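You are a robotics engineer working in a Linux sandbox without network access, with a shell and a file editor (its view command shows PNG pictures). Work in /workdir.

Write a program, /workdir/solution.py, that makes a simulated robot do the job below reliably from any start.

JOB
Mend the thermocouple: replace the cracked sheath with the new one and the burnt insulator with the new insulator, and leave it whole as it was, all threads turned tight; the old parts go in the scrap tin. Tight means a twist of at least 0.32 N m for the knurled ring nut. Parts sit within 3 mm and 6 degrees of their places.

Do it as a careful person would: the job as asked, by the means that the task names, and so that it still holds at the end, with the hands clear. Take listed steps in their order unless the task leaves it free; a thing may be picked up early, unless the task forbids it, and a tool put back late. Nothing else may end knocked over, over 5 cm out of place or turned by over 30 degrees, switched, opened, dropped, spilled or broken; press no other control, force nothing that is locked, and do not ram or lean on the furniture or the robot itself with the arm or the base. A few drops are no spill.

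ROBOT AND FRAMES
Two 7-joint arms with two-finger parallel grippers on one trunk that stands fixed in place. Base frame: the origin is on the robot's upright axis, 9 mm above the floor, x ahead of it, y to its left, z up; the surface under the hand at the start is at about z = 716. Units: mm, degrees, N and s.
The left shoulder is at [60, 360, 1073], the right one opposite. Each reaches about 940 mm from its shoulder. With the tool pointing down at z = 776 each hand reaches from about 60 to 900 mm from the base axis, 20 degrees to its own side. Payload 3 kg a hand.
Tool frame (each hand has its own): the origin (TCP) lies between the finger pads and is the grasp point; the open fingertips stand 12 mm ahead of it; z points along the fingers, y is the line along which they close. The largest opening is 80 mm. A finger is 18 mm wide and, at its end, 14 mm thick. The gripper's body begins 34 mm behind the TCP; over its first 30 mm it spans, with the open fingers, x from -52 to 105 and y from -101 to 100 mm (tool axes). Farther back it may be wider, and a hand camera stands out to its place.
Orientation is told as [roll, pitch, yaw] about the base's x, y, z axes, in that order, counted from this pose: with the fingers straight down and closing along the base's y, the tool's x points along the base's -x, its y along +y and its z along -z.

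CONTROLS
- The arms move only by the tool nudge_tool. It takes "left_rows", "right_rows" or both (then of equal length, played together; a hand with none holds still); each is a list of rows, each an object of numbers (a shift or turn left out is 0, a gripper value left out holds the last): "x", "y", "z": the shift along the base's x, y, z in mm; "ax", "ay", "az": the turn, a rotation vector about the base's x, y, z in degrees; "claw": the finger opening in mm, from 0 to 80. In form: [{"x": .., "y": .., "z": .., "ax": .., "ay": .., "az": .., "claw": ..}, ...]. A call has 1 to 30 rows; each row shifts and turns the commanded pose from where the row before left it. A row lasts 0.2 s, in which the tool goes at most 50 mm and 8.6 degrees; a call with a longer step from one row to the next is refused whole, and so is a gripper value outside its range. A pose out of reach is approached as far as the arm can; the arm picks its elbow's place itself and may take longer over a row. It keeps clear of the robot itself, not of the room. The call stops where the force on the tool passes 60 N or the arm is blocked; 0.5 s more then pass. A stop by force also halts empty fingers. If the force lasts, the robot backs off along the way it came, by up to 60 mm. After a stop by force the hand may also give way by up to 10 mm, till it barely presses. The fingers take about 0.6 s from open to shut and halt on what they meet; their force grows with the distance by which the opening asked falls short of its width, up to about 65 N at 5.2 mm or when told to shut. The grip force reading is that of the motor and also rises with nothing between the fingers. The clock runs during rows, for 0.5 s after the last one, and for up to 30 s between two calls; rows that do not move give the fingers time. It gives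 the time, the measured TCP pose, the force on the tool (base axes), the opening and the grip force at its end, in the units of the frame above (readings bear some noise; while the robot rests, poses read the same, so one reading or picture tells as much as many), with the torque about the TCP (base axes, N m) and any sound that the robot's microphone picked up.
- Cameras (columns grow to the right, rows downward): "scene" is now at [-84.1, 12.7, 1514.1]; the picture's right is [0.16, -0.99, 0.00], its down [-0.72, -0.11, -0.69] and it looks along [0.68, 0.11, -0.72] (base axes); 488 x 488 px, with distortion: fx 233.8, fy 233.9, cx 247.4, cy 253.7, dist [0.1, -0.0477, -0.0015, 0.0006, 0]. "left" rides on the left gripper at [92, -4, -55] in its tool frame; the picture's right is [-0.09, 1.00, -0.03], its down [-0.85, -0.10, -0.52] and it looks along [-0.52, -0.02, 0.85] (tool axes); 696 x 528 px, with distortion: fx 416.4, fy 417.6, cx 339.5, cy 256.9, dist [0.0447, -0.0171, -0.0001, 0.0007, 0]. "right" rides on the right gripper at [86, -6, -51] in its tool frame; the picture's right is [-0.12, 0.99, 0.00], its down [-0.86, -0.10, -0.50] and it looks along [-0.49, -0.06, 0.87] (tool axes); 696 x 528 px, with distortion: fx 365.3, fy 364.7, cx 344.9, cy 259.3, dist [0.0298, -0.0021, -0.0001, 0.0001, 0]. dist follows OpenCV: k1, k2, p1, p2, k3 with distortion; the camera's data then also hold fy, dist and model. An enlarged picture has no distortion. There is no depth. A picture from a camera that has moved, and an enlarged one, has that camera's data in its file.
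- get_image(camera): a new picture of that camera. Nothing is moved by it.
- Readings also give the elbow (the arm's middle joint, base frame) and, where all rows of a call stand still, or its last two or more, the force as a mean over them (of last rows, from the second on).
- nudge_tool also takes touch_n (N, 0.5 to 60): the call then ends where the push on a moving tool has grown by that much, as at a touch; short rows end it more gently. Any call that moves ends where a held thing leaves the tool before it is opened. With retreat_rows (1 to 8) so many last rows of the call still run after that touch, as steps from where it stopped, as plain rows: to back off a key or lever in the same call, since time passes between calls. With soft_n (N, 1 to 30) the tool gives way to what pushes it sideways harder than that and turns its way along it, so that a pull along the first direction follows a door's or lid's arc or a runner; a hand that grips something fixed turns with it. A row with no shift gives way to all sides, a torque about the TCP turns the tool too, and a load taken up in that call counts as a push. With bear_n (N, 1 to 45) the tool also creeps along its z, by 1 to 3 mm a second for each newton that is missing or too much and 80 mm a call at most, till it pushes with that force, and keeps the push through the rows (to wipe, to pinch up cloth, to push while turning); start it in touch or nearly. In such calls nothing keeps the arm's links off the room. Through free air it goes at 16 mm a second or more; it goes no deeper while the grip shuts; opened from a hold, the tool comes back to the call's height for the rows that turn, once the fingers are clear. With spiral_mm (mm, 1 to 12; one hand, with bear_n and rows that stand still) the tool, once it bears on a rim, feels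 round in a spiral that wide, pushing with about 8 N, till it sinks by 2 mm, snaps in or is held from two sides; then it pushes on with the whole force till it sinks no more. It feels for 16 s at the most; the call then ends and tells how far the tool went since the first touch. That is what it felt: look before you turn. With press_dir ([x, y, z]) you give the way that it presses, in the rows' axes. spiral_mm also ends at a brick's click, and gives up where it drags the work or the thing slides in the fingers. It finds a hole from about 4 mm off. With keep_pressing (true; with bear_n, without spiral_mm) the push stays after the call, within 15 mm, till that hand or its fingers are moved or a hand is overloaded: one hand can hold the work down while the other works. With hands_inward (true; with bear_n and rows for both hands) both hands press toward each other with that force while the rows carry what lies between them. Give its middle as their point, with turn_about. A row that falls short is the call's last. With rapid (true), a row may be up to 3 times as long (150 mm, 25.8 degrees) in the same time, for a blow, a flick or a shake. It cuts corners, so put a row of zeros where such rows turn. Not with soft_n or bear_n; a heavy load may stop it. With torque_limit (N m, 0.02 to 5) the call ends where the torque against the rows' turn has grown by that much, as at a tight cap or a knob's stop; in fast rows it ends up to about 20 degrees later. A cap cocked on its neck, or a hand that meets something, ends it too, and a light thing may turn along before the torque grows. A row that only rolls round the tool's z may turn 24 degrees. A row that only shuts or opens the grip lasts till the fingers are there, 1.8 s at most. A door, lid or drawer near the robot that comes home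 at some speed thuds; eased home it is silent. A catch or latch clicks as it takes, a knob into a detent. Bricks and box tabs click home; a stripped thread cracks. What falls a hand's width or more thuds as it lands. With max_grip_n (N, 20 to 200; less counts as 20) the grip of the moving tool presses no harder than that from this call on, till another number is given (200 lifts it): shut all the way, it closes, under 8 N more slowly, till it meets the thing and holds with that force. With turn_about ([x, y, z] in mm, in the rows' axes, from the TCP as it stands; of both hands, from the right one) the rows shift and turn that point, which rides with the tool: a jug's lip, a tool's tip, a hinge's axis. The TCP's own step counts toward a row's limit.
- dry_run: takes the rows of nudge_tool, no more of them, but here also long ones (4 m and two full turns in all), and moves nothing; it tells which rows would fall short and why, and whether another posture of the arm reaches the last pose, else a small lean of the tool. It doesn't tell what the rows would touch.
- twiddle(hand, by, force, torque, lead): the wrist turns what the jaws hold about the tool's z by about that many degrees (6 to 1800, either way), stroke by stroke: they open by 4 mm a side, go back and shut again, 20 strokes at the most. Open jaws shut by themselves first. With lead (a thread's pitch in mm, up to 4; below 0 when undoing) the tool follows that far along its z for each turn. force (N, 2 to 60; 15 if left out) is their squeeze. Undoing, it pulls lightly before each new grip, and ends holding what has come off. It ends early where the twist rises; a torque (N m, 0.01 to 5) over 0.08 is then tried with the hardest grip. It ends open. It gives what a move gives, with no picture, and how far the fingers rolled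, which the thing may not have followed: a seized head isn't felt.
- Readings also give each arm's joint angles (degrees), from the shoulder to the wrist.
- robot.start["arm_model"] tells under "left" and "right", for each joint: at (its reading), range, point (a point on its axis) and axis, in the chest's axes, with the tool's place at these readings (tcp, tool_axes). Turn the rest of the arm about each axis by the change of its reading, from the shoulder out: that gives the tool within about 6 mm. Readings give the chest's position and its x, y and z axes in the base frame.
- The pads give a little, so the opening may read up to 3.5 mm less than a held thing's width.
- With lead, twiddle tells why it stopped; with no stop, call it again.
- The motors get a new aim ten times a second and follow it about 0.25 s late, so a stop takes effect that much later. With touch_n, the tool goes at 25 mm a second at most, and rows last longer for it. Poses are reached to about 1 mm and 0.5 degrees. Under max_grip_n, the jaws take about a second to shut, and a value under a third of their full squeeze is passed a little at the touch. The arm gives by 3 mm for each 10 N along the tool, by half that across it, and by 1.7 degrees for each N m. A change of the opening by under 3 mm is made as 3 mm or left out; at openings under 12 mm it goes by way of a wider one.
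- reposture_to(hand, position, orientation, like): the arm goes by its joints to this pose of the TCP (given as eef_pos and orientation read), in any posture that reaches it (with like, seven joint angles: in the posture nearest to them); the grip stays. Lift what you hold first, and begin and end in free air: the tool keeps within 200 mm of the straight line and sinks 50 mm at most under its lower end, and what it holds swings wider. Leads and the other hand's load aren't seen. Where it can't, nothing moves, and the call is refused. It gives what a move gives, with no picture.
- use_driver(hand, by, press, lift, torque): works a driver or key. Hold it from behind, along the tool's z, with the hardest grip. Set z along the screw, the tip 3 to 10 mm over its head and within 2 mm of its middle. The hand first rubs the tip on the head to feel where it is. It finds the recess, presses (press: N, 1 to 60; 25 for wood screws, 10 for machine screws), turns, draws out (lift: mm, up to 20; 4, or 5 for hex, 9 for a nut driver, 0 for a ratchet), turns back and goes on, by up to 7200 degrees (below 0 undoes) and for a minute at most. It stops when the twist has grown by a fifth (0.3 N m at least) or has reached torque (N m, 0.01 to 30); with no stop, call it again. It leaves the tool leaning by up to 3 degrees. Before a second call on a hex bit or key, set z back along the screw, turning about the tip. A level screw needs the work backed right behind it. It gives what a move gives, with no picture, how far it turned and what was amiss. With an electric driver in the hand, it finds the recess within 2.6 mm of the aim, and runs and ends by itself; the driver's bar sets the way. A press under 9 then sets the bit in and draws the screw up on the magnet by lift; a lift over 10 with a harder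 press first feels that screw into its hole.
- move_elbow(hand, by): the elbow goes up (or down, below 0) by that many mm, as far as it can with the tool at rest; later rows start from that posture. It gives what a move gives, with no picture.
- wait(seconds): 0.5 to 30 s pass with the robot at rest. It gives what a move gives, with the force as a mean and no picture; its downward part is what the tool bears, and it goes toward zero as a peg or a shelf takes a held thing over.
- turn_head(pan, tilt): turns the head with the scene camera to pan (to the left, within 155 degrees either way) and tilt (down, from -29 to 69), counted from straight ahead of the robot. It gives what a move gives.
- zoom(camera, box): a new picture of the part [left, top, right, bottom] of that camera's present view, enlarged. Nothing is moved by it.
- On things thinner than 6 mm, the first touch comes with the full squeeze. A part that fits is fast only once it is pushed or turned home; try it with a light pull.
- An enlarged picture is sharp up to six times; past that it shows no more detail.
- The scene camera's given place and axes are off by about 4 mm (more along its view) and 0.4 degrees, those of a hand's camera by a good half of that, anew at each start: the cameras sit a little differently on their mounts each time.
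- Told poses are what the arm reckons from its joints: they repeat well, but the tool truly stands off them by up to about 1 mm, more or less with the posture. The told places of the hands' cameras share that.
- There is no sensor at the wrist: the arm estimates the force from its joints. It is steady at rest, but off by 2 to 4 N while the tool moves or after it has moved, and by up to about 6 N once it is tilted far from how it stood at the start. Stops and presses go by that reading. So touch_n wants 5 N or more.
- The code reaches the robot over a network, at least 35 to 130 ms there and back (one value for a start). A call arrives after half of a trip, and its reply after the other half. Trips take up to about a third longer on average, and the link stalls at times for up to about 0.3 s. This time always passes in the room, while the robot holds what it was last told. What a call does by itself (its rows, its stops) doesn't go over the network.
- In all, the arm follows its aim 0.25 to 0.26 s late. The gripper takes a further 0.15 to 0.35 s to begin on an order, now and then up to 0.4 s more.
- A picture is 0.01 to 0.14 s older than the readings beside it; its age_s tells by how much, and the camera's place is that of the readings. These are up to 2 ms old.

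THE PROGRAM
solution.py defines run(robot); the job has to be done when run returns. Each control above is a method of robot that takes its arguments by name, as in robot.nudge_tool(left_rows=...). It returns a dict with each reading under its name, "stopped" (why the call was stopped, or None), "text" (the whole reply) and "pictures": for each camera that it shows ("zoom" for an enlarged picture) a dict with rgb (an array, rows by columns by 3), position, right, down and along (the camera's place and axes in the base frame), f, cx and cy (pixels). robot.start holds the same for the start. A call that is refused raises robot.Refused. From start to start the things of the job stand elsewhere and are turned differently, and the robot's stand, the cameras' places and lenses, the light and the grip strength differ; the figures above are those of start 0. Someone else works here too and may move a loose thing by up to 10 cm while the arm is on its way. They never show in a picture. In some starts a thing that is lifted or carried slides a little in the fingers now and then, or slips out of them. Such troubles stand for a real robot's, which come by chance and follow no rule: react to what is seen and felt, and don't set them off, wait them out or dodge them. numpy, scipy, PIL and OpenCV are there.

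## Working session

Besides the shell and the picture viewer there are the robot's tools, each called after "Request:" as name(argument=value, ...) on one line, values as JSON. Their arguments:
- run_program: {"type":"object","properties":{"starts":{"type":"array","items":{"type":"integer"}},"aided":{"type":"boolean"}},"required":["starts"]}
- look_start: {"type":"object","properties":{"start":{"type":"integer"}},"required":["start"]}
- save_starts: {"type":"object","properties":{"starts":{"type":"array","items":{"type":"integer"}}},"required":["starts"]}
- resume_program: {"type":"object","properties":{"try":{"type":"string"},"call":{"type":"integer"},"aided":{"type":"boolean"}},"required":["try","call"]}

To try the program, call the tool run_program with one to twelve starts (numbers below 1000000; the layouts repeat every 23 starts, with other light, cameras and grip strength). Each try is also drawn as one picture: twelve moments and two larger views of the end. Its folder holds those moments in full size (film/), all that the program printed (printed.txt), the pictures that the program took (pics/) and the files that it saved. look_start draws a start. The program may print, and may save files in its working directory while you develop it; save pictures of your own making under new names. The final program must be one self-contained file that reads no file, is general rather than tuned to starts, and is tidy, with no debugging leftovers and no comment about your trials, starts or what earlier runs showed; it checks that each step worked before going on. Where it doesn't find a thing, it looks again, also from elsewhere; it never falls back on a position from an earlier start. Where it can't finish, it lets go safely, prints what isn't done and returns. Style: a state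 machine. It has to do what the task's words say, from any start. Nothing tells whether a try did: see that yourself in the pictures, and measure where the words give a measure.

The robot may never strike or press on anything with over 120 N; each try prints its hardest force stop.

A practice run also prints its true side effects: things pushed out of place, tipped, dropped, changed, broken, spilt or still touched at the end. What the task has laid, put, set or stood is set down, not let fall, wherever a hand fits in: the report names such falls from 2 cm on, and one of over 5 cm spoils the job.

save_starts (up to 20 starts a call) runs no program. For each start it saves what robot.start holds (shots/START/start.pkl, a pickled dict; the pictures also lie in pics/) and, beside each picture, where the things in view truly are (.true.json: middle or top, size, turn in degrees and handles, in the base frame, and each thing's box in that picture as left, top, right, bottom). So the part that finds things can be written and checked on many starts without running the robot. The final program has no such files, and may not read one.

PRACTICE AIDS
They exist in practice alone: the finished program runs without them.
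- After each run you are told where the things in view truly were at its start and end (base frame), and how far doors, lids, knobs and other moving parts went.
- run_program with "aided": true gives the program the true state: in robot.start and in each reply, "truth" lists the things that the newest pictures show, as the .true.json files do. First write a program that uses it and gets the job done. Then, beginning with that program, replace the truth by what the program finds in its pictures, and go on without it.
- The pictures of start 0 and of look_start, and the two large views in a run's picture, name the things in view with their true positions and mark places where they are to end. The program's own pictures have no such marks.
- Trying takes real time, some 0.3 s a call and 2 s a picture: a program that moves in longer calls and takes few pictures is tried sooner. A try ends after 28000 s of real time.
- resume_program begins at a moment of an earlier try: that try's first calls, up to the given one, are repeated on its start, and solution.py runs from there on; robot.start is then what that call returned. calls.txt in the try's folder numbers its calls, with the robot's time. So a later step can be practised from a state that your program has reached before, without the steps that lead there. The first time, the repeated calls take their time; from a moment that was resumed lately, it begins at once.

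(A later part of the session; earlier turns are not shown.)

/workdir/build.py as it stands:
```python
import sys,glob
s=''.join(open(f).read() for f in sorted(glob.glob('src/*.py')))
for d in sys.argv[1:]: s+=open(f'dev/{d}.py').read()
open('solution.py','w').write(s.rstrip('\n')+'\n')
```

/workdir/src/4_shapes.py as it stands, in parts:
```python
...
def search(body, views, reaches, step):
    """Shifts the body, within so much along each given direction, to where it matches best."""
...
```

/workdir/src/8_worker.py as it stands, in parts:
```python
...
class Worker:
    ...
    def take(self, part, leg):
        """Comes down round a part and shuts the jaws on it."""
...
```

```bash
cd /workdir && cat src/8_worker.py
```

```text
# ----------------------------------------------------------------------------- handling

BENCH_HEIGHT = 720.0  # roughly; the cameras measure it
SURVEY_HEIGHT = 1110.0
FROM_THE_FRONT, FROM_ABOVE = attitude(180, [-15, 30])


class Worker:
    """The two hands at the bench: looks at parts, takes them, sets them down and mounts them."""

    def __init__(self, robot):
        self.hands = [Hand(robot, side) for side in SIDES]
        self.bench = None

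    def planner(self, part=None):
        return Planner(self.bench, self.hands, part)

    def nearest_hand(self, point):
        return min(self.hands, key=lambda hand: np.linalg.norm(hand.chain.shoulder - point))

    # Getting about

    def bring(self, hand, stance, over=0.0, gap=None):
        """Brings a hand to a stance, or so far over it, with the other hand out of the way."""
        for other in self.hands:
            if other is not hand:
                self.park(other)
        self.go(hand, stance.pad + over * UP, stance.tool, stance.q, gap)

    def go(self, hand, pad, tool, q=None, gap=None):
        hand.is_parked = False
        if q is None:
            q = hand.chain.postures(pad[None], tool[None])[0][0]
        route = self.planner(hand.load).route(hand, pad, tool, q) if self.bench else []
        hand.travel(route + [(pad, tool)])
        hand.raise_elbow()
        if gap is not None and abs(gap - hand.gap()) > 2:
            hand.set_gap(gap)

    def park(self, hand):
        if not hand.is_parked:
            out = -hand.chain.inward
            self.go(hand, np.array([390, 550 * out, SURVEY_HEIGHT]), attitude(180 + 30 * out, 0))
            hand.is_parked = True

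    # Looking

    def sweep(self, ahead=570.0, lean=5.0):
        """Wide views of the whole bench, three from each hand."""
        views = []
        for hand, other in (self.hands[::-1], self.hands):
            self.park(other)
            for aside in (480, 280, 80) if hand.is_parked else (80, 280, 480):
                pad = np.array([ahead, -hand.chain.inward * aside, SURVEY_HEIGHT])
                self.go(hand, pad, attitude(180, lean), gap=80)
                views.append(hand.camera.look())
        return views

    def look(self, hand, point, span, distance, part=None, **attitudes):
        """Goes to see a point, which may be a part's, and returns an enlarged view of it."""
        stance = self.planner(part or hand.load).viewpoint(hand, point, distance, **attitudes)
        if not np.isfinite(stance.cost):
            raise Setback(f"the {hand.side} hand finds nowhere to look from")
        self.bring(hand, stance, gap=None if hand.load else 60)
        view = hand.camera.look_at(point, span)
        return view.without(hand.load_at(hand.pose())) if hand.load else view

    def sight_thermocouple(self, hand, like, without=None):
        """The thermocouple as this hand sees it in about that attitude, and the view."""
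        body = self.bench.thermocouple(without)
        view = self.look(hand, body.foot + 85 * UP, 170, 190, like=like)
        return align(body, view, 4), view

    def sight_seat(self, hand, part, like):
        """How far over its seat a part is on the thermocouple; infinite if it is not there."""
        head, view = self.sight_thermocouple(hand, like, without=part)
        seat = self.bench.seated(part).shifted(head.foot - self.bench.head.foot)
        sideways = unit(np.cross(UP, seat.foot - view.place()))
        seen, _ = search(seat.shifted(4 * UP), [view], [7 * UP, 2.4 * sideways], 0.6)
        seen = fit(seen, [view], freedom([2 * UP, sideways]), 1)
        return seen.foot[2] - seat.foot[2] if shows(view, seen, part.cue, 0.4) else np.inf

    def sight_tip(self, hand):
        """How far aside of its known place the hand sees what its load is to go over."""
        body = self.bench.thermocouple()
        if hand.load.shape is NUT:
            body = replace(body, shapes=(raised(SHEATH_TIP, -78),))
            body = body.shifted((SEAT + 78) * self.bench.scale * UP)
        view = hand.camera.look_at(body.middle, 50 + body.height)
        view = view.without(hand.load_at(hand.pose()))
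        seen = align(body, view, 4.5)
        return at_height(seen.foot - body.foot, 0) * (match(seen, [view]) > 0.3)

    def sight_load(self, hand):
        """Measures how the part sits in the jaws now; it may have slid."""
        expected, (x, y, z) = hand.load_at(hand.pose()), hand.pose()[1].T
        view = hand.camera.look_at(expected.middle, 50 + expected.height).including(expected)
        steady = align(expected, view, 2.5)
        if hand.load.shape is SHEATH:
            steady = fit(steady, [view], freedom(view.axes().T[:2], [0.5 * x, 0.5 * z]), 1)
        slid = fit(slid_between(expected, y, view), [view], freedom([x, y, z], [y]))
        doubt = 0.11 + np.linalg.norm(slid.middle - steady.middle) / 200
        if match(slid, [view]) > match(steady, [view]) + doubt:
            steady = slid
        if not hand.grips(steady) or match(steady, [view]) < 0.25:
            raise Setback(f"the {hand.load.name} does not sit in the jaws as it was taken")
        hand.holds(hand.load, steady)

    def sight_loose(self, hand, part, like, reach=14.0, proofs=((0.48, 0.1),)):
        """Measures where a loose part is, from a second side if need be.
        A proof is how much of its outline and of its colour are enough."""
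        body, ground, tried = part.body, self.bench.ground(), []
        spot = at_height(body.middle, pick(ground, cells(body.middle)))
        for _ in range(2):
            view = self.look(hand, body.middle, 42 + 2 * reach + body.height, 215, part,
                             like=like, unlike=tried)
            for ways, within, more in (([body], 14, 0.08),
                                       (stances(part.shape, body.size, spot), reach, 0.0)):
                seen = max(locate(ways, [view], within, ground), key=lambda way: match(way, [view]))
                if any(shows(view, seen, part.cue, outline + more, colour)
                       for outline, colour in proofs):
                    self.bench.note(part, seen)
                    return
            tried.append(hand.aim[1])
        part.where = Where.LOST
        raise Setback(f"the {part.name} is not where it was")

    def check_tin(self, part):
        """Sees that a part lies in the tin, whose shade may hide its colour or its outline."""
        self.sight_loose(self.nearest_hand(part.body.foot), part, FROM_ABOVE, reach=45,
                         proofs=((0.38, -1.0), (0.25, 0.6)))
        if part.where is not Where.SCRAPPED:
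            raise Setback(f"the {part.name} is not in the tin")

    def find(self, part, views):
        """Has a close look at the places where wide views seem to show a lost part."""
        for body in list(self.bench.candidates(part, Survey(views, self.bench.floor)))[:2]:
            self.bench.note(part, body)
            with contextlib.suppress(Setback):
                return self.sight_loose(self.nearest_hand(body.foot), part, FROM_THE_FRONT)

    # Handling

    def fetch(self, part, goals, grips=None, hands=None):
        """Takes a part in a grip that suits a goal; on the way it may be set down and regripped."""
        for _ in range(5):
            leg = self.planner(part).next_leg(goals, grips, hands)
            if part.where is not Where.MOUNTED:
                self.sight_loose(leg.hand, part, leg.take.tool)
                leg = self.planner(part).next_leg(goals, grips, hands)
            self.take(part, leg)
            self.lift(leg.hand)
            if leg.is_last:
                return leg
            self.set_down(leg.hand, leg.put)
        raise Setback(f"the {part.name} gets no nearer to its place")

    def take(self, part, leg):
        """Comes down round a part and shuts the jaws on it."""
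        hand, stance = leg.hand, leg.take
        hand.grip, opening = leg.grip, leg.grip.opening(stance.body)
        under = self.bench.thermocouple() if part.where is Where.MOUNTED else stance.body
        over = under.skin()[:, 2].max() + 25 - stance.pad[2]
        self.bring(hand, stance, over, gap=opening)
        if part.where is not Where.MOUNTED:
            view = hand.camera.look_at(part.body.middle, 40 + part.body.height)
            if view.sees(view.project(part.body.middle)) \
                    and not shows(view, align(part.body, view, 3), part.cue, 0.25):
                part.where = Where.LOST
                raise Setback(f"the {part.name} has moved")
        if not hand.feel(stance.pad, 8):
            if hand.aim[0][2] > stance.pad[2] + 3:
                raise Setback(f"the fingers met something on the way to the {part.name}")
            hand.shift(0.8 * UP)
        hand.set_gap(0)
        if not hand.grips(stance.body):
            hand.set_gap(opening)
            raise Setback(f"the jaws missed the {part.name}")
        hand.holds(part, stance.body)

    def lift(self, hand):
        """Draws the held part straight up, off the thermocouple if it is on it."""
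        body, head = hand.load_at(hand.pose()), self.bench.thermocouple()
        on_it = np.linalg.norm((body.foot - head.foot)[:2]) < 10
        rise = head.foot[2] + head.height + 6 - body.foot[2] if on_it else 10.0
        if not hand.feel(hand.aim[0] + rise * UP, 45) or not hand.grips(body):
            raise Setback(f"the {hand.load.name} did not come up")

    def pose_for(self, hand, goal):
        """The aim that brings the held part to a goal."""
        body, (pad, tool) = hand.load_at(hand.pose()), hand.aim
        sine = np.cross(body.axes[:, 2], goal.axes[:, 2])
        spin = turn(np.degrees(np.arcsin(sine @ tool[:, 1])) * tool[:, 1])
        point, place = (body.foot, goal.foot) if goal.tilt < 25 else (body.middle, goal.middle)
        return place + spin @ (pad - point), spin @ tool

    def set_down(self, hand, stance):
        """Lowers the held part until it rests, and lets go."""
        self.bring(hand, stance, 45)
        if not hand.grip.shoves:
            self.sight_load(hand)
        pad, tool = self.pose_for(hand, stance.body)
        hand.travel([(pad + 35 * UP, tool)])
        if hand.feel(pad + 8 * UP, 8):
            hand.feel(pad - 10 * UP, 6, step=1.5)
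        if hand.aim[0][2] > pad[2] + 10 or not hand.grips(stance.body):
            raise Setback(f"the {hand.load.name} met something on its way down")
        self.release(hand)

    def release(self, hand):
        part, body = hand.load, hand.load_at(hand.pose())
        hand.set_gap(grip_width(body, hand.grip) + JAW_ROOM)
        hand.load = None
        self.bench.note(part, at_rest(body))
        hand.shift(20 * UP, step=10)

    def put_aside(self, hand):
        """Sets the held part down on a free spot, upright if the grip allows it."""
        part, planner = hand.load, self.planner(hand.load)
        for poses in (self.bench.free_spots(part, 8), *(poses for _, poses in planner.stopovers())):
            stance = planner.stance(hand, poses, hand.grip)
            if np.isfinite(stance.cost):
                return self.set_down(hand, stance)
        raise Setback(f"there is no room for the {part.name}")

    def move_aside(self, part):
        leg = self.fetch(part, self.bench.free_spots(part, 5))
        self.set_down(leg.hand, leg.put)

    def scrap(self, part):
        """Lays a part into the tin, after a look at where the tin is now."""
        bench = self.bench
        leg = self.fetch(part, bench.room_in_tin(part))
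        view = self.look(leg.hand, bench.tin.middle, 400, 300, like=leg.put.tool)
        tin = fit(search(bench.tin, [view], 8 * FLAT, 1.5)[0], [view], ON_BENCH)
        if match(tin, [view]) < 0.4:
            tin = Survey([leg.hand.camera.look()], bench.floor).tin(bench.top, None)
        if not tin:
            raise Setback("the tin is not where it was")
        bench.note_tin(tin)
        stance = self.planner(part).stance(leg.hand, bench.room_in_tin(part), leg.grip)
        if not np.isfinite(stance.cost):
            raise Setback(f"the {part.name} cannot be laid into the tin in this grip")
        self.set_down(leg.hand, stance)
        self.check_tin(part)

    def thread_on(self, hand, stance):
        """Lowers the held part over the thermocouple till it rests; how far over its seat?"""
        part, head = hand.load, self.bench.thermocouple()
        seat = self.bench.seated(part)
        over = head.foot[2] + head.height - seat.foot[2]
        self.bring(hand, stance, over + 26)
        self.sight_load(hand)
        pad, tool = self.pose_for(hand, seat)
        hand.travel([(pad + (over + 9) * UP, tool)])
        entry = pad + self.sight_tip(hand)
        hand.home_in(entry + (over + (-9 if part.shape is NUT else 4)) * UP)
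        for _ in range(3):
            if hand.feel(at_height(hand.aim[0], pad[2] + 22), 10) or hand.feel_round() < 2:
                break
        if hand.aim[0][2] < pad[2] + 23:
            if part.shape is NUT and hand.aim[0][2] > pad[2] + 15:
                hand.feel(pad + 14 * UP, 10, step=2)
            hand.feel(at_height(hand.aim[0], pad[2] - 4), 7, step=2)
        if not hand.grips(seat):
            raise Setback(f"the {part.name} left the jaws")
        return hand.aim[0][2] - pad[2]

    def put_on(self, hand, stance, slack):
        """Threads the held part on until it gets within some slack of its seat."""
        for _ in range(3):
            if self.thread_on(hand, stance) < slack:
                return
            self.lift(hand)
        raise Setback(f"the {hand.load.name} does not go down to its seat")

    def mount(self, part):
        """Puts an insulator or the sheath onto its seat, and sees that it is there."""
        best_lean, most_lean = (15, 45) if part.shape is SHEATH else (30, 65)
        grips = [grip for grip in grips_for(part.shape, best_lean) if -30 < grip.lean < most_lean]
        leg = self.fetch(part, [self.bench.seated(part)], grips)
        self.put_on(leg.hand, leg.put, 8)
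        self.release(leg.hand)
        self.check_seat(part, leg.hand, leg.put.tool)
        if part.where is not Where.MOUNTED:
            raise Setback(f"the {part.name} is not on its seat")

    def check_seat(self, part, hand=None, like=FROM_THE_FRONT):
        """Looks whether a part is on the thermocouple, from a second side if need be."""
        hand = hand or self.nearest_hand(self.bench.head.foot)
        part.where = Where.MOUNTED
        for tool in (like, attitude(180 - 70 * hand.chain.inward, -15)):
            rise = self.sight_seat(hand, part, tool)
            if np.isfinite(rise):
                part.body = self.bench.seated(part).shifted(rise * UP)
                return
        part.where = Where.LOST

    def still_holds(self, hand):
        """Shuts the jaws anew to learn whether the load is in them; if not, they open."""
        if hand.load:
            on_head = np.linalg.norm((hand.aim[0] - self.bench.head.foot)[:2]) < 20
            if hand.set_gap(0) < 8 or on_head and not hand.grips(hand.load.body):
                hand.load.where, hand.load = Where.LOST, None
                hand.set_gap(max(hand.gap(), 16) + JAW_ROOM)
        return hand.load is not None

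    def empty_hand(self, hand):
        """Sets down what a hand holds; by touch alone if it can't be seen how the part sits."""
        hand.travel([])
        for step in (self.lift, self.put_aside):
            with contextlib.suppress(Setback):
                if self.still_holds(hand):
                    step(hand)
        if self.still_holds(hand):
            part = hand.load
            hand.feel(at_height(hand.aim[0], self.bench.floor), 6, step=3)
            self.release(hand)
            part.where = Where.LOST


class Thread:
    """Turns the ring nut stroke by stroke, following its thread."""
    PITCH = 1.0
    FULL_TWIST = 0.65  # N m; well over what counts as tight, as the reading is rough
    LEAST_TWIST = 0.48  # for pads that slip before that, once the nut is past where it was

    def __init__(self, arc, nut):
        self.hand, self.nut, self.foot = arc.hand, nut, nut.body.foot.copy()
        self.is_gripped = True
        self.first = bearing(arc.take.tool[:, 0])
        self.last = self.first + (bearing(arc.put.tool[:, 0]) - self.first) % 360

    def heading(self, tool):
        return self.first + wrap(bearing(tool[:, 0]) - self.first)

    def let_go(self):
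        self.hand.load, self.nut.where, self.is_gripped = None, Where.MOUNTED, False
        self.nut.body = standing([NUT], self.foot, self.nut.body.size)
        self.hand.set_gap(grip_width(self.nut.body) + 10)
        if not self.hand.aim_is_sure:
            self.hand.travel([])

    def regrip(self, heading):
        """Opens the jaws, goes round the nut to a heading, and shuts them again."""
        hand, body = self.hand, self.nut.body
        pose = self.foot + (body.height - NUT_GRIP.depth) * UP, attitude(heading, NUT_GRIP.lean)
        self.let_go()
        self.is_gripped = True
        hand.travel([pose])
        hand.raise_elbow()
        hand.set_gap(0)
        if not hand.grips(body):
            raise Setback("the jaws missed the nut")
        self.centre()

    def centre(self):
        """The nut draws the shut jaws to its true axis; the next grips are aimed there."""
        (pad, tool), across = self.hand.pose(), self.hand.aim[1][:, 1]
        self.foot += 0.6 * ((pad - self.foot) @ across) * at_height(across, 0)

    def stroke(self, heading, swing=8.0, **options):
        """Turns the nut to a heading of the hand. Returns the angle, and why it ended early."""
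        hand, (pad, tool) = self.hand, self.hand.aim
        start = self.heading(tool)
        angles = np.linspace(0, heading - start, int(abs(heading - start) / (0.95 * swing)) + 2)[1:]
        poses = [(self.foot + turn(a * UP) @ (pad - self.foot) + self.PITCH * a / 360 * UP,
                  turn(a * UP) @ tool) for a in angles]
        stopped = hand.play(hand.rows_through(poses), **options)
        turned = self.heading(hand.pose()[1]) - start
        self.foot[2] += self.PITCH * turned / 360
        self.centre()
        return turned, stopped

    def comes_off(self):
        """Tries the nut with a light pull."""
        hand = self.hand
        (pad, tool), before = hand.aim, hand.pose()[0][2]
        hand.play(hand.rows_through([(pad + 4 * UP, tool)], step=2))
        rise = hand.pose()[0][2] - before
        if rise > 3 and hand.grips(self.nut.body):
            hand.holds(self.nut, replace(self.nut.body, foot=self.foot + rise * UP))
            self.is_gripped = False
            return True
        hand.play(hand.rows_through([(pad, tool)]))
        return False
```

```bash
cd /workdir && cat src/9_job.py
```

```text
# ----------------------------------------------------------------------------- the job

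class State(Enum):
    SURVEY = "finding the thermocouple, the tin and the things round them"
    FIND_PARTS = "finding the new parts"
    CLEAR_WAY = "making room for the hand round the nut"
    UNDO_NUT = "taking the ring nut off"
    SCRAP_SHEATH = "putting the cracked sheath into the tin"
    READ_STACK = "finding the burnt insulator"
    UNSTACK = "taking off the insulators above the burnt one"
    SCRAP_INSULATOR = "putting the burnt insulator into the tin"
    RESTACK = "threading on the new insulator and those above it"
    FIT_SHEATH = "putting on the new sheath"
    FIT_NUT = "putting the ring nut back"
    TIGHTEN = "turning the ring nut tight"
    VERIFY = "checking the work"
    RECOVER = "taking stock after a setback"
    DONE = "done"
    GIVE_UP = "giving up"


class Job:
    """The state machine. Each state has the method of its name, which returns the next state."""
    SETBACKS_PER_STATE = 7

    def __init__(self, robot):
        self.robot, self.worker = robot, Worker(robot)
        self.state = self.interrupted = State.SURVEY
        self.setbacks = collections.Counter()
        self.nut = Part("ring nut", NUT, brass, Where.MOUNTED, seat=NUT_HOME)
        self.old_sheath = Part("cracked sheath", SHEATH, brown, Where.MOUNTED)
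        self.new_sheath = Part("new sheath", SHEATH, white, Where.LOST)
        self.new_insulator = Part("new insulator", INSULATOR, white, Where.LOST)
        self.stack = [Part("sound insulator", INSULATOR, white, Where.MOUNTED,
                           seat=SEAT + k * INSULATOR.height) for k in range(3)]
        self.burnt, self.above_burnt = None, []
        self.wide_views, self.thread = [], None
        self.undone = 0.0  # how far the nut is turned back from where it was

    @property
    def bench(self):
        return self.worker.bench

    @property
    def is_threaded(self):
        """Whether a hand is at the nut while the nut is on its thread."""
        return self.thread is not None and self.thread.is_gripped

    def run(self):
        while self.state not in (State.DONE, State.GIVE_UP):
            try:
                self.state = getattr(self, self.state.name.lower())()
            except (Setback, self.robot.Refused) as trouble:
                print(f"Setback while {self.state.value}: {trouble}")
                if self.state is not State.RECOVER:
                    self.interrupted = self.state
                self.setbacks[self.interrupted] += 1
                hopeless = self.setbacks[self.interrupted] > self.SETBACKS_PER_STATE
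                self.state = State.GIVE_UP if hopeless else State.RECOVER
        self.finish()

    def survey(self):
        worker, tries = self.worker, self.setbacks[State.SURVEY]
        views = worker.sweep(ahead=570 + 60 * ((tries + 1) % 3 - 1))
        head = Survey(views, BENCH_HEIGHT).thermocouple()
        if not head:
            raise Setback("the thermocouple is not to be seen")
        survey = Survey(views, head.foot[2])
        worker.bench = Bench(head, survey.bench_top(head.foot), survey.leaflet())
        mounted = [*self.stack, self.old_sheath, self.nut]
        self.bench.parts = [*mounted, self.new_sheath, self.new_insulator]
        head = calibrate(head, self.views_round(head, views))
        survey = Survey(views, head.foot[2])
        bench = self.bench
        bench.head, bench.plate = replace(head, shapes=bench.head.shapes), survey.plate(head)
        self.find_furniture(views)
        for part in mounted:
            part.body = bench.seated(part)
        self.wide_views = views
        return State.FIND_PARTS

    def views_round(self, head, wide_views):
        """Close views of the thermocouple by both hands; the nearer also adds wide views."""
        far, near = sorted(self.worker.hands,
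                           key=lambda hand: -np.linalg.norm(hand.chain.shoulder - head.foot))
        views = []
        for hand, count in ((far, 2), (near, 4)):
            tools = []
            with contextlib.suppress(Setback):
                for _ in range(count):
                    views.append(self.worker.look(hand, head.middle, 180, 260,
                                                  like=FROM_THE_FRONT, unlike=tools))
                    tools.append(hand.aim[1])
                    if hand is near and len(tools) > 1:
                        wide_views.append(hand.camera.look())
        return views

    def find_parts(self):
        self.find_lost(self.wide_views)
        self.wide_views.clear()
        return State.CLEAR_WAY

    def find_lost(self, views):
        """Finds every part whose place is unknown, with other views if these don't show it.
        An old part that stays hidden does not hold up the mending; it is sought at the end."""
        can_wait = () if self.interrupted is State.VERIFY else (self.old_sheath, self.burnt)
        for part in self.bench.parts:
            if part.where is Where.LOST:
                self.worker.find(part, views)
            for ahead, lean in ((650, -10), (600, 25)):
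                if part.where is Where.LOST:
                    self.worker.find(part, self.worker.sweep(ahead, lean))
            if part.where is Where.LOST and part not in can_wait:
                raise Setback(f"the {part.name} is not to be seen")

    def clear_way(self):
        """Moves a new part aside if it would cramp the hand that turns the nut."""
        worker, nut = self.worker, self.bench.seated(self.nut)
        for part in (self.new_sheath, self.new_insulator):
            is_near = np.linalg.norm((part.body.middle - nut.foot)[:2]) < 170
            if is_near and self.setbacks[self.state] < 2:
                cramped, free = worker.planner().stroke(nut), worker.planner(part).stroke(nut)
                if cramped.cost > free.cost + 3:
                    worker.move_aside(part)
        return State.UNDO_NUT

    def arc(self):
        nut = self.nut.body if self.nut.where is Where.MOUNTED else self.bench.seated(self.nut)
        arc = self.worker.planner().stroke(nut)
        if not np.isfinite(arc.cost):
            raise Setback("no hand has room to turn the nut")
        return arc

    def undo_nut(self):
        if self.nut.where is Where.MOUNTED:
            arc = self.arc()
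            self.worker.take(self.nut, arc)
            thread = self.thread = Thread(arc, self.nut)
            while True:
                turned, stopped = thread.stroke(thread.last)
                self.undone += turned
                if stopped or self.undone > 360 * (12 + 2 * self.setbacks[self.state]):
                    thread.let_go()
                    raise Setback("the nut does not come undone")
                if self.undone > 360 * 4 and thread.comes_off():
                    break
                thread.regrip(thread.first)
            self.worker.lift(arc.hand)
            self.worker.put_aside(arc.hand)
        return State.FIT_NUT if self.new_sheath.where is Where.MOUNTED else State.SCRAP_SHEATH

    def scrap_sheath(self):
        if self.old_sheath.where in (Where.MOUNTED, Where.LOOSE):
            self.worker.scrap(self.old_sheath)
        return State.READ_STACK

    def read_stack(self):
        """The burnt insulator is the dark one of the three."""
        hand = self.worker.nearest_hand(self.bench.head.foot)
        heading = bearing(hand.chain.shoulder - self.bench.head.foot)
        heading += 30 * self.setbacks[self.state]
        head, view = self.worker.sight_thermocouple(hand, attitude(heading, -15))
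        facing = level(bearing(view.place() - head.foot) + np.arange(-40, 41, 10))
        flank = INSULATOR.radius * facing + np.arange(6, 17, 2)[:, None, None] * UP
        flanks = (view.project(head.world(flank + part.seat * UP)) for part in self.stack)
        tones = np.array([np.median(pick(view.tone, pixels)) for pixels in flanks])
        if np.sort(tones)[1] - tones.min() < 0.3:
            raise Setback("no insulator is clearly the burnt one")
        self.burnt, *self.above_burnt = self.stack[tones.argmin():]
        self.burnt.name, self.burnt.cue = "burnt insulator", black
        self.new_insulator.seat = self.burnt.seat
        return State.UNSTACK

    def unstack(self):
        for part in reversed(self.above_burnt):
            if part.where is Where.MOUNTED:
                self.worker.move_aside(part)
        return State.SCRAP_INSULATOR

    def scrap_insulator(self):
        if self.burnt.where in (Where.MOUNTED, Where.LOOSE):
            self.worker.scrap(self.burnt)
        return State.RESTACK

    def restack(self):
        for part in (self.new_insulator, *self.above_burnt):
            if part.where is not Where.MOUNTED:
                self.worker.mount(part)
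        return State.FIT_SHEATH

    def fit_sheath(self):
        if self.new_sheath.where is not Where.MOUNTED:
            self.worker.mount(self.new_sheath)
        return State.FIT_NUT

    def fit_nut(self):
        arc = self.arc()
        if self.nut.where is Where.MOUNTED:
            self.worker.take(self.nut, replace(arc, take=arc.put))
        else:
            self.worker.fetch(self.nut, [arc.put.body], [NUT_GRIP], [arc.hand])
            self.worker.put_on(arc.hand, arc.put, 12)
            seen = arc.hand.load_at(arc.hand.pose())
            came_off_at = arc.put.body.foot[2] + Thread.PITCH * np.clip(self.undone / 360, 4, 8)
            arc.hand.holds(self.nut, replace(seen, foot=at_height(seen.foot, came_off_at)))
        self.thread = Thread(arc, self.nut)
        return State.TIGHTEN

    def tighten(self):
        """Turns the nut down. It is tight once a slow stroke meets the twist at once."""
        thread, is_seated = self.thread, False
        while self.undone > -360 * 3:
            end, swing = (thread.last - 30, 2.0) if is_seated else (thread.first, 8.0)
            twist = Thread.FULL_TWIST if self.undone > -180 else Thread.LEAST_TWIST
            turned, stopped = thread.stroke(end, swing, torque_limit=twist)
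            self.undone += turned
            if is_seated and stopped and turned > -6:
                thread.let_go()
                return State.VERIFY
            is_seated = bool(stopped)
            thread.regrip(thread.last)
        raise Setback("the nut does not get tight")

    def verify(self):
        """The nut must be all the way down, and the old parts must be seen in the tin."""
        worker = self.worker
        worker.check_seat(self.nut, self.thread.hand)
        if self.nut.where is not Where.MOUNTED:
            raise Setback("the nut is not to be seen on the thermocouple")
        if self.nut.body.foot[2] > self.bench.seated(self.nut).foot[2] + 2.5:
            self.state = State.UNDO_NUT
            raise Setback("the nut has bound before it was home")
        self.find_furniture(worker.sweep())
        for part in (self.old_sheath, self.burnt):
            if part.where is Where.LOST:
                raise Setback(f"the {part.name} is missing")
            if part.where is Where.SCRAPPED:
                worker.check_tin(part)
            else:
                worker.scrap(part)
        return State.DONE

    def find_furniture(self, views):
        """Finds the tin and the peg board; once found, they may still be moved."""
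        bench, survey = self.bench, Survey(views, self.bench.floor)
        tin = survey.tin(bench.top, bench.tin)
        if not tin:
            raise Setback("the tin is not to be seen")
        bench.note_tin(tin)
        bench.board = survey.board(bench.scale, bench.top, bench.board)

    def recover(self):
        """Frees the hands and looks where things are; then the interrupted step begins anew."""
        if self.interrupted is State.SURVEY:
            return State.SURVEY
        if self.is_threaded:
            self.thread.let_go()
        for hand in self.worker.hands:
            self.worker.empty_hand(hand)
        taken = [(part.shape, part.seat) for part in self.bench.parts
                 if part.where is Where.MOUNTED]
        for part in self.bench.parts:
            if part.where is Where.LOST and (part.shape, part.seat) not in taken:
                self.worker.check_seat(part)
        views = self.worker.sweep()
        self.find_furniture(views)
        self.find_lost(views)
        return State.FIT_NUT if self.interrupted is State.TIGHTEN else self.interrupted

    def finish(self):
        with contextlib.suppress(Setback, self.robot.Refused):
            if self.is_threaded:
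                self.thread.let_go()
        for step in (self.worker.empty_hand, self.worker.park):
            for hand in self.worker.hands:
                with contextlib.suppress(Setback, self.robot.Refused):
                    step(hand)
        steps = list(State)
        if self.state is State.GIVE_UP:
            left = steps[steps.index(self.interrupted):steps.index(State.RECOVER)]
            print("Not done: " + "; ".join(step.value for step in left) + ".")
        else:
            print("The thermocouple is mended, and the old parts are in the scrap tin.")


def run(robot):
    Job(robot).run()
```

```bash
cd /workdir && python build.py && md5sum solution.py solution_026.py && cat final.md5; cat dev/log.py; grep -h -i "sheath" runs/02[45]_*/log.txt | grep -i "grip(" | head -80 | cut -c1-200
```

```text
47fea96a34302c40e8a505ddb265e105  solution.py
47fea96a34302c40e8a505ddb265e105  solution_026.py
47fea96a34302c40e8a505ddb265e105  solution.py

import sys, os
np.set_printoptions(precision=1, suppress=True, linewidth=250)
def _fmt(x):
    if isinstance(x, Body): return 'B(%s tilt %.1f@%.0f)' % (x.foot, x.tilt, bearing(x.axes[:, 2]))
    if isinstance(x, Part): return '<%s %s>' % (x.name, x.where.name)
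    if isinstance(x, Hand): return x.side
    if isinstance(x, Stance): return 'S(%.1f)' % x.cost if x.q is None else 'S(%.1f %s %s q%s)' % (x.cost, x.pad.round(), _fmt(x.tool), x.q.round())
    if isinstance(x, Leg): return 'Leg(%.1f %s %s %s -> %s %s)' % (x.cost, _fmt(x.hand), x.grip and (x.grip.lean, x.grip.depth, x.grip.offset), _fmt(x.take), _fmt(x.put), x.is_last)
    if isinstance(x, View): return 'view'
    if isinstance(x, np.ndarray) and x.shape == (3, 3):
        h = bearing(x[:, 1]) + 90; return 'h%.0f/l%.1f' % (wrap(h), np.degrees(np.arctan2(x[:, 2] @ level(h), -x[2, 2])))
    if isinstance(x, (tuple, list)): return '(%d items)' % len(x) if len(x) > 3 else '(' + ', '.join(map(_fmt, x)) + ')'
    if isinstance(x, (float, np.floating)): return '%.2f' % x
    return str(x)[:90]
_M = []
def _instrument(robot, log):
    g = globals(); m0 = g['match']
    def m(b, v):
        r = m0(b, v); _M.append(r); return r
    g['match'] = m; c0 = g['colouring']
    def c(*a):
        r = c0(*a); _M.append(10 + r); return r
    g['colouring'] = c
    def wrapm(cls, name, extra=None):
        f = getattr(cls, name)
        def w(self, *a, **k):
            t = time.process_time(); n0 = len(_M); r = 'RAISED'
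            try:
                r = f(self, *a, **k); return r
            finally:
                try: e = extra(self, *a) if extra else ''
                except Exception as ex: e = repr(ex)
                log('  #%d %s(%s) -> %s %s m%s %.1fs' % (robot.n, name, ', '.join(_fmt(x) for x in a if not isinstance(x, (Leg, Stance))), _fmt(r), e, ['%.2f' % x for x in _M[n0:][-4:]], time.process_time() - t))
        setattr(cls, name, w)
    def rel(self, hand, *a):
        b = hand.load_at(AT_ORIGIN); return 'in tool: top %s axis lean %.1f y %.1f' % (b.foot + b.height * b.axes[:, 2], np.degrees(np.arctan2(b.axes[0, 2], -b.axes[2, 2])), np.degrees(b.axes[1, 2]))
    def st(h): return 'gap %.1f F%s T%s err%s q%s' % (h.gap(), h.read('wrist_force'), h.read('ft_torque').round(2).tolist(), h.pose()[0] - h.aim[0], h.posture().round())
    for n in ('next_leg', 'stroke'): wrapm(Planner, n)
    for n in ('sight_tip', 'sight_seat'): wrapm(Worker, n)
    wrapm(Hand, 'feel_round', lambda s: st(s) + ' ' + robot.spiral)
    wrapm(Worker, 'sight_loose', lambda s, h, p, *a: _fmt(p.body)); wrapm(Worker, 'sight_load', rel)
    wrapm(Worker, 'take', lambda s, p, l: st(l.hand) + ' wrist %.0f' % -Relief(s.bench).depths(l.hand.chain.wrist_skin(l.hand.posture()[None]))[..., 1].max()); wrapm(Worker, 'thread_on', lambda s, h, *a: st(h))
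    wrapm(Worker, 'set_down', lambda s, h, t: 'goal %s dz %.1f' % (_fmt(t.body), h.aim[0][2] - 20 - t.pad[2]))
    for n in ('stroke', 'comes_off'): wrapm(Thread, n, lambda s, *a: '%s %s' % (s.foot, st(s.hand)))
_run = run
def run(robot):
    out = sys.stdout; sys.stdout = f = open('log.txt', 'w', buffering=1); robot = Rec(robot)
    _keep(robot, open('sights.pkl', 'wb')); _instrument(robot, print)
    for s in State:
        if hasattr(Job, s.name.lower()):
            def w(self, _f=getattr(Job, s.name.lower()), _s=s):
                print('== %s #%d t=%.0f cpu=%.0f' % (_s.name, robot.n, robot.t, time.process_time()))
                return _f(self)
            setattr(Job, s.name.lower(), w)
    job = Job(robot)
    try: job.run()
    except Exception: traceback.print_exc(file=f)
    print('END', job.state.name, {k.name: v for k, v in job.setbacks.items()}, 'cpu %.0f' % time.process_time())
    print(job.state.name, sum(job.setbacks.values()), file=out)
```

```bash
cd /workdir && cat > t_lean.py <<'EOF'
import glob,re,sys,collections
c=collections.Counter()
for f in sorted(glob.glob('runs/%s/log.txt'%sys.argv[1])):
    st=None; last=None
    for l in open(f):
        if l.startswith('=='): st=l.split()[1]
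        m=re.search(r'next_leg.*-> Leg\(([\d.]+) (\w+) \((-?\d+), ([\d.]+),.*(True|False)\)',l)
        if m: last=m.groups()
        if ' take(' in l and last:
            part=re.search(r'take\(<([a-z ]+) ',l).group(1)
            if st not in('UNDO_NUT',): c[(part,int(last[2]),last[4])]+=1
            last=None
for k,v in sorted(c.items()): print(k,v)
EOF
python t_lean.py '02[145]*'; sed -n 395,435p runs/026_start312/calls.txt | cut -c1-220
```

```text
('burnt insulator', -15, 'True') 6
('burnt insulator', 0, 'True') 7
('burnt insulator', 15, 'True') 1
('burnt insulator', 22, 'True') 3
('burnt insulator', 30, 'True') 13
('cracked sheath', 60, 'True') 1
('cracked sheath', 72, 'True') 8
('cracked sheath', 82, 'True') 9
('cracked sheath', 92, 'True') 13
('new insulator', 0, 'True') 1
('new insulator', 22, 'True') 1
('new insulator', 30, 'True') 19
('new insulator', 42, 'True') 8
('new insulator', 60, 'True') 4
('new insulator', 77, 'False') 4
('new sheath', -15, 'True') 1
('new sheath', 0, 'True') 8
('new sheath', 15, 'True') 16
('new sheath', 22, 'True') 4
('new sheath', 42, 'True') 2
('new sheath', 60, 'False') 1
('ring nut', 50, 'True') 32
('sound insulator', -15, 'True') 4
('sound insulator', 0, 'True') 20
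('sound insulator', 22, 'True') 8
('sound insulator', 30, 'True') 14
('sound insulator', 42, 'True') 6
395 763.7 s nudge_tool
396 764.7 s nudge_tool
397 765.9 s nudge_tool
398 770.4 s nudge_tool
399 771.6 s move_elbow
400 772.8 s nudge_tool
401 772.9 s zoom
402 777.3 s nudge_tool
403 777.4 s zoom
404 780.1 s nudge_tool
405 781.3 s nudge_tool
406 781.4 s zoom
407 783.7 s nudge_tool
408 785.3 s nudge_tool
409 786.3 s nudge_tool
410 791.1 s nudge_tool
411 791.2 s zoom
412 792.4 s nudge_tool
413 792.5 s zoom
414 793.6 s nudge_tool
415 794.6 s nudge_tool
416 797.6 s nudge_tool
417 801.0 s nudge_tool
418 802.0 s nudge_tool
419 803.0 s nudge_tool
420 804.2 s nudge_tool
421 808.0 s nudge_tool
422 809.4 s nudge_tool
423 809.5 s zoom
424 816.4 s nudge_tool
425 817.6 s nudge_tool
426 818.7 s move_elbow
427 818.8 s zoom
428 819.7 s nudge_tool
429 820.5 s nudge_tool
430 824.4 s nudge_tool
431 824.5 s zoom
432 828.6 s nudge_tool
433 828.7 s zoom
434 835.1 s nudge_tool
435 836.5 s move_elbow
```

```bash
cd /workdir && cat src/3_*.py | head -330; ls src
```

```text
# ----------------------------------------------------------------------------- cameras

class Camera:
    """A hand's camera. Its slip (shift and turn in tool axes) corrects the told mounting."""

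    def __init__(self, hand, picture):
        pad, tool = hand.pose()
        self.hand = hand
        self.place = tool.T @ (picture["position"] - pad)
        self.axes = tool.T @ np.column_stack([picture[k] for k in ("right", "down", "along")])
        self.f, self.centre = picture["f"], np.array([picture["cx"], picture["cy"]])
        self.size = np.array(picture["rgb"].shape[1::-1])
        self.slip = np.zeros(6)

    def look(self):
        side = self.hand.side
        return View(self.hand.robot.get_image(camera=side)["pictures"][side], self)

    def look_at(self, point, span):
        """An enlarged view that spans so many mm round a point."""
        pad, tool = self.hand.pose()
        ray = self.axes.T @ (tool.T @ (point - pad) - self.place)
        zoom = np.clip(self.size[1] * ray[2] / (self.f * span), 1.0, 6.0)
        half = self.size / (2 * zoom)
        middle = np.clip(self.centre + self.f * ray[:2] / ray[2], half, self.size - half)
        box = [int(round(v)) for v in (*(middle - half), *(middle + half))]
        return View(self.hand.robot.zoom(camera=self.hand.side, box=box)["pictures"]["zoom"], self)

    def standpoint(self, point, tool, distance):
        """Where the pads are when the camera sees a point at that distance, past any load."""
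        hand, slant = self.hand, np.radians(29)
        if hand.load:
            x, _, z = (hand.load_at(AT_ORIGIN).skin() - self.place).T
            slant = np.clip(np.arctan2(-x, z).min() - np.radians(12), np.radians(17), slant)
        sight = np.multiply.outer(distance, [-np.sin(slant), 0, np.cos(slant)])
        return point - (tool @ (self.place + sight)[..., None])[..., 0]


class View:
    """A picture without distortion, and the pose that it was taken from."""

    def __init__(self, picture, camera):
        self.camera = camera
        self.pad, self.tool = camera.hand.pose()
        self.gap = camera.hand.gap()
        self.told_place = np.array(picture["position"], float)
        self.told_axes = np.column_stack([picture[k] for k in ("right", "down", "along")])
        self.f, self.centre = picture["f"], np.array([picture["cx"], picture["cy"]])
        self.rgb = np.ascontiguousarray(picture["rgb"])
        if picture.get("dist") is not None:
            ideal = np.array([[self.f, 0, picture["cx"]], [0, self.f, picture["cy"]], [0, 0, 1]])
            real = ideal.copy()
            real[1, 1] = picture["fy"]
            self.rgb = cv2.undistort(self.rgb, real, np.array(picture["dist"], float), None, ideal)
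        self.tone = tone_of(self.rgb)
        self.open = self._past_fingers()

    def without(self, body):
        """The same view, with a body that is in the way left out."""
        return self._opened(self.open & ~self.around(body, 0.8))

    def including(self, body):
        """The same view, with a body between the fingers not left out with them."""
        inner = cv2.erode(np.ones_like(self.open), np.ones((7, 7)), borderValue=0)
        return self._opened(self.open | self.around(body, 1.5) & inner)

    def _opened(self, mask):
        other = copy.copy(self)
        other.open = mask
        return other

    def around(self, body, margin):
        """A mask of a body and so many mm round it."""
        width = 2 * int(margin * self.pixels_per_mm(body.middle)) + 3
        return cv2.dilate(body.silhouette(self), np.ones((width, width)))

    def place(self):
        return self.told_place + self.tool @ self.camera.slip[:3]

    def axes(self):
        return turn(self.tool @ self.camera.slip[3:]) @ self.told_axes

    def project(self, points):
        local = (points - self.place()) @ self.axes()
        return self.centre + self.f * local[..., :2] / np.maximum(local[..., 2:], 1.0)

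    def rays(self, pixels):
        flat = (pixels - self.centre) / self.f
        return unit(np.concatenate([flat, np.ones_like(flat[..., :1])], axis=-1) @ self.axes().T)

    def pixels_per_mm(self, point):
        return self.f / max((point - self.place()) @ self.told_axes[:, 2], 1.0)

    def _past_fingers(self):
        """1 where the picture shows the room, 0 at its border and on the hand's own fingers."""
        mask = np.zeros(self.rgb.shape[:2], np.uint8)
        mask[self.rgb.max(axis=2) > 0] = 1
        mask = cv2.erode(cv2.morphologyEx(mask, cv2.MORPH_CLOSE, np.ones((3, 3))), np.ones((7, 7)),
                         borderValue=0)
        for (low, high), sign in itertools.product(FINGER_BOXES, (1, -1)):
            corners = box_surface(np.subtract(low, 2), np.add(high, [3, 6, 3]), 99)
            corners = (corners + [0, self.gap / 2, 0]) * [1, sign, 1]
            pixels = self.project(self.pad + corners @ self.tool.T)
            cv2.fillConvexPoly(mask, cv2.convexHull(pixels.astype(np.int32)), 0)
        return mask

    @functools.lru_cache(maxsize=6)
    def blurred(self, sigma):
        return cv2.GaussianBlur(self.tone, (0, 0), sigma)

    @functools.lru_cache(maxsize=9)
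    def grain(self, sigma):
        """For each pixel, the direction of the edge there (as a doubled angle) and how clear."""
        return edge_grain(self.blurred(sigma), sigma) * self.open[..., None]

    def contrast(self):
        """The tone less that of its surroundings."""
        small = cv2.resize(self.rgb, None, fx=1 / 6, fy=1 / 6, interpolation=cv2.INTER_AREA)
        small = cv2.medianBlur(small, 2 * int(min(self.f / 50, 40)) + 1)
        return self.tone - tone_of(cv2.resize(small, self.open.shape[::-1]))

    def sees(self, pixels):
        return pick(self.open, pixels) > 0


def tone_of(rgb):
    return np.log(rgb.astype(np.float32) + 20)


def blur_step(sigma):
    return round(0.7 * 1.2 ** max(round(np.log(sigma / 0.7) / np.log(1.2)), 0), 2)


def edge_grain(blurred, sigma):
    gx, gy = (cv2.Sobel(blurred, cv2.CV_32F, *d, scale=sigma / 8) for d in ((1, 0), (0, 1)))
    xx, yy, xy = ((a * b).sum(axis=2) for a, b in ((gx, gx), (gy, gy), (gx, gy)))
    return np.dstack([xx - yy, 2 * xy]) / (xx + yy + 0.05 ** 2)[..., None]


def pick(image, pixels):
    """The image's values at the nearest pixels; outside it, those of its border."""
    column = np.clip(pixels[..., 0] + 0.5, 0, image.shape[1] - 1).astype(np.int32)
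    row = np.clip(pixels[..., 1] + 0.5, 0, image.shape[0] - 1).astype(np.int32)
    return image.reshape(-1, *image.shape[2:]).take(row * image.shape[1] + column, axis=0)


def sample(image, pixels):
    """The image's values between its pixels, for a two-dimensional array of places."""
    return cv2.remap(image, pixels.astype(np.float32), None, cv2.INTER_LINEAR,
                     borderMode=cv2.BORDER_REPLICATE)

1_geometry.py
2_arm.py
3_camera.py
4_shapes.py
5_survey.py
6_bench.py
7_planner.py
8_worker.py
9_job.py
```

```bash
cd /workdir && cat src/6_bench.py
```

```text
# ----------------------------------------------------------------------------- the bench

class Where(Enum):
    MOUNTED = auto()
    LOOSE = auto()
    HELD = auto()
    SCRAPPED = auto()
    LOST = auto()


@dataclass(eq=False)
class Part:
    name: str
    shape: Turned
    cue: object
    where: Where
    body: Body = None
    seat: float = SEAT  # the height of its foot on the thermocouple


class Bench:
    """What is known of the things on the bench."""

    def __init__(self, head, top, leaflet):
        self.head, self.backdrop = replace(head, shapes=(HEAD, WIRE)), np.zeros(top.shape)
        if leaflet is not None:
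            start, end = leaflet
            along = unit(end - start)
            behind, aside = ((CHART - start[:2]) @ way[:2] for way in (np.cross(along, UP), along))
            within = (aside > 0) & (aside < np.linalg.norm(end - start))
            self.backdrop = within * np.clip(1.8 * behind, 0, 300)
        self.top = top & (self.backdrop == 0)
        self.plate = self.board = self.tin = None
        self.parts = []

    @property
    def floor(self):
        return self.head.foot[2]

    @property
    def scale(self):
        return self.head.size[0]

    def seated(self, part):
        return replace(self.head, shapes=(part.shape,)).shifted(part.seat * self.scale * UP)

    def thermocouple(self, without=None):
        """The head with all that is mounted on it."""
        mounted = [raised(part.shape, part.seat) for part in self.parts
                   if part.where is Where.MOUNTED and part is not without]
        return replace(self.head, shapes=(HEAD, WIRE, *mounted))

    def lying_about(self, without=None):
        return [part.body for part in self.parts
                if part.where in (Where.LOOSE, Where.SCRAPPED) and part is not without]

    def note(self, part, body):
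        """Notes that a part lies or stands there."""
        in_tin = (np.abs(self.tin.local(body.middle)[:2]) < TIN.half[:2]).all()
        part.body, part.where = body, Where.SCRAPPED if in_tin else Where.LOOSE

    def note_tin(self, tin):
        """Notes where the tin is now; what lies in it has gone along."""
        for part in self.parts:
            if part.where is Where.SCRAPPED:
                part.body = part.body.shifted(tin.foot - self.tin.foot)
        self.tin = tin

    def ground(self):
        """Charts the height at which a part would rest."""
        chart = np.full(self.top.shape, self.floor, np.float32)
        for body in (self.plate, self.board):
            if body:
                paint(chart, body.skin(), self.floor + body.shapes[0].height * body.size[2])
        if self.tin:
            paint(chart, self.tin.skin(), self.floor + TIN_FLOOR)
        return chart

    def heights(self, without=None):
        """Charts how high things stand; those whose place is less sure are drawn larger."""
        chart = self.ground()
        if self.tin:
            rim = cv2.convexHull(np.round(cells(self.tin.skin())).astype(np.int32))
            cv2.polylines(chart, [rim], True, self.floor + self.tin.height + 3, int(10 / CELL))
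        turned = [self.thermocouple(without), replace(self.head, shapes=(CLAMPS,))]
        turned += [replace(self.board, shapes=PEGS)] if self.board else []
        pieces = [body.world(piece) for body in turned + self.lying_about(without)
                  for shape in body.shapes for piece in shape.pieces()]
        for piece in sorted(pieces, key=lambda piece: piece[:, 2].max()):
            paint(chart, piece, piece[:, 2].max())
        return np.maximum(chart, self.floor + self.backdrop).astype(np.float32)

    def candidates(self, part, survey):
        """Where wide views seem to show a lost part, away from things whose places are known."""
        others = [body.changed(np.pad([0.2, 0.2, 0.03], (6, 0))) for body in self.lying_about()]
        screens, ground = [self.thermocouple(), *others], np.where(self.top, self.ground(), np.inf)
        for body in screens:
            paint(ground, body.skin(), np.inf)
        for body, score in survey.parts(part.shape, self.scale, part.cue, ground, screens):
            if score > 0.08 and np.isfinite(pick(ground, cells(body.middle))):
                paint(ground, body.skin(), np.inf)
                yield body

    def free_spots(self, part, count):
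        """Poses for a part on the bare bench, near the thermocouple but not in the way."""
        bare = self.top & (self.heights(part) < self.floor + 1)
        room, inland = room_within(bare), room_within(self.top)
        away = np.linalg.norm(CHART - self.head.foot[:2], axis=2)
        fits = (room > part.body.radius + 22) & (inland > 80) & (away > 105 + part.body.height)
        merit = 200 + np.minimum(room, 75) - 0.15 * away - 0.05 * (CHART[..., 0] - 600)
        return tuple(standing([part.shape], at_height(spot, self.floor), self.scale)
                     for spot in peaks(merit * fits, count, 90))

    def room_in_tin(self, part):
        """Poses for a part on the tin's floor, clear of what is in it. Only a short part stands."""
        heights, floor = self.heights(part), self.floor + TIN_FLOOR
        room = room_within(heights < floor + 0.5)
        upright, poses = standing([part.shape], self.tin.foot, self.scale), []
        places = [(0, -22), (0, 22)]  # the sheath leaves one end free
        if part.shape is INSULATOR:
            places = itertools.product(range(-26, 27, 13), range(-48, 49, 16))
        for place in places:
            spot = at_height(self.tin.world(at_height(place, 0)), floor)
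            if part.shape is SHEATH or part.body.tilt > 45:
                poses += [resting(upright, heading, ON_ITS_SIDE[part.shape], spot)
                          for heading in range(0, 360, 15)]
            else:
                poses.append(replace(upright, foot=spot))
        spare = np.array([pick(room, cells(pose.skin())).min() for pose in poses])
        return tuple(itertools.compress(poses, spare > min(0.5 * spare.max(), 12)))


def room_within(region):
    """Charts how far it is to the edge of a region."""
    return cv2.distanceTransform(region.astype(np.uint8), cv2.DIST_L2, 5) * CELL


def paint(chart, points, value):
    """Fills in the ground under some points."""
    hull = cv2.convexHull(np.round(16 * cells(points)).astype(np.int32))
    cv2.fillConvexPoly(chart, hull, float(value), shift=4)


class Relief:
    """The heights of things, swollen by several margins, to tell how near points come to them."""
    MARGINS = (0, 2, 5, 11, 24)
    WEIGHTS = (0.35, 0.12, 0.03)  # of the three wide margins
    LAST_RESORT = 25.0  # the cost of passing within the narrow one

    def __init__(self, bench, without=None):
        heights, ground = bench.heights(without), bench.ground()
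        self.ground = ground
        standing_up = np.where(heights > ground + 0.5, heights, 0)
        self.layers = np.dstack([
            np.maximum(cv2.dilate(standing_up, disc(margin)) + margin,
                       cv2.dilate(ground, disc(margin)) + min(margin, 1.5))
            for margin in self.MARGINS])

    def depths(self, points, margin=None):
        """How far points lie under the relief swollen by one margin, or by each."""
        depths = pick(self.layers, cells(points)) - points[..., 2:]
        return depths if margin is None else depths[..., self.MARGINS.index(margin)]

    def crowding(self, points):
        """A cost for each set of points; infinite where one of them would touch."""
        counts = (self.depths(points) > 0).sum(axis=-2)
        costs = self.LAST_RESORT * (counts[:, 1] > 0) + np.sqrt(counts[:, 2:]) @ self.WEIGHTS
        return np.where(counts[:, 0] > 0, np.inf, costs)

    def screens(self, point, eyes):
        """From which eyes something stands in the way of a point."""
        sight = point + unit(eyes - point)[:, None] * np.arange(25.0, 220, 3)[:, None]
        return (self.depths(sight, 5) > 0).any(axis=1)


def disc(radius):
    return cv2.getStructuringElement(cv2.MORPH_ELLIPSE, (2 * int(radius / CELL) + 1,) * 2)


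def placed(points, pads, tools):
    """Points given in tool axes, at each of many poses."""
    return pads[:, None].astype(np.float32) + points @ np.swapaxes(tools, 1, 2).astype(np.float32)
```

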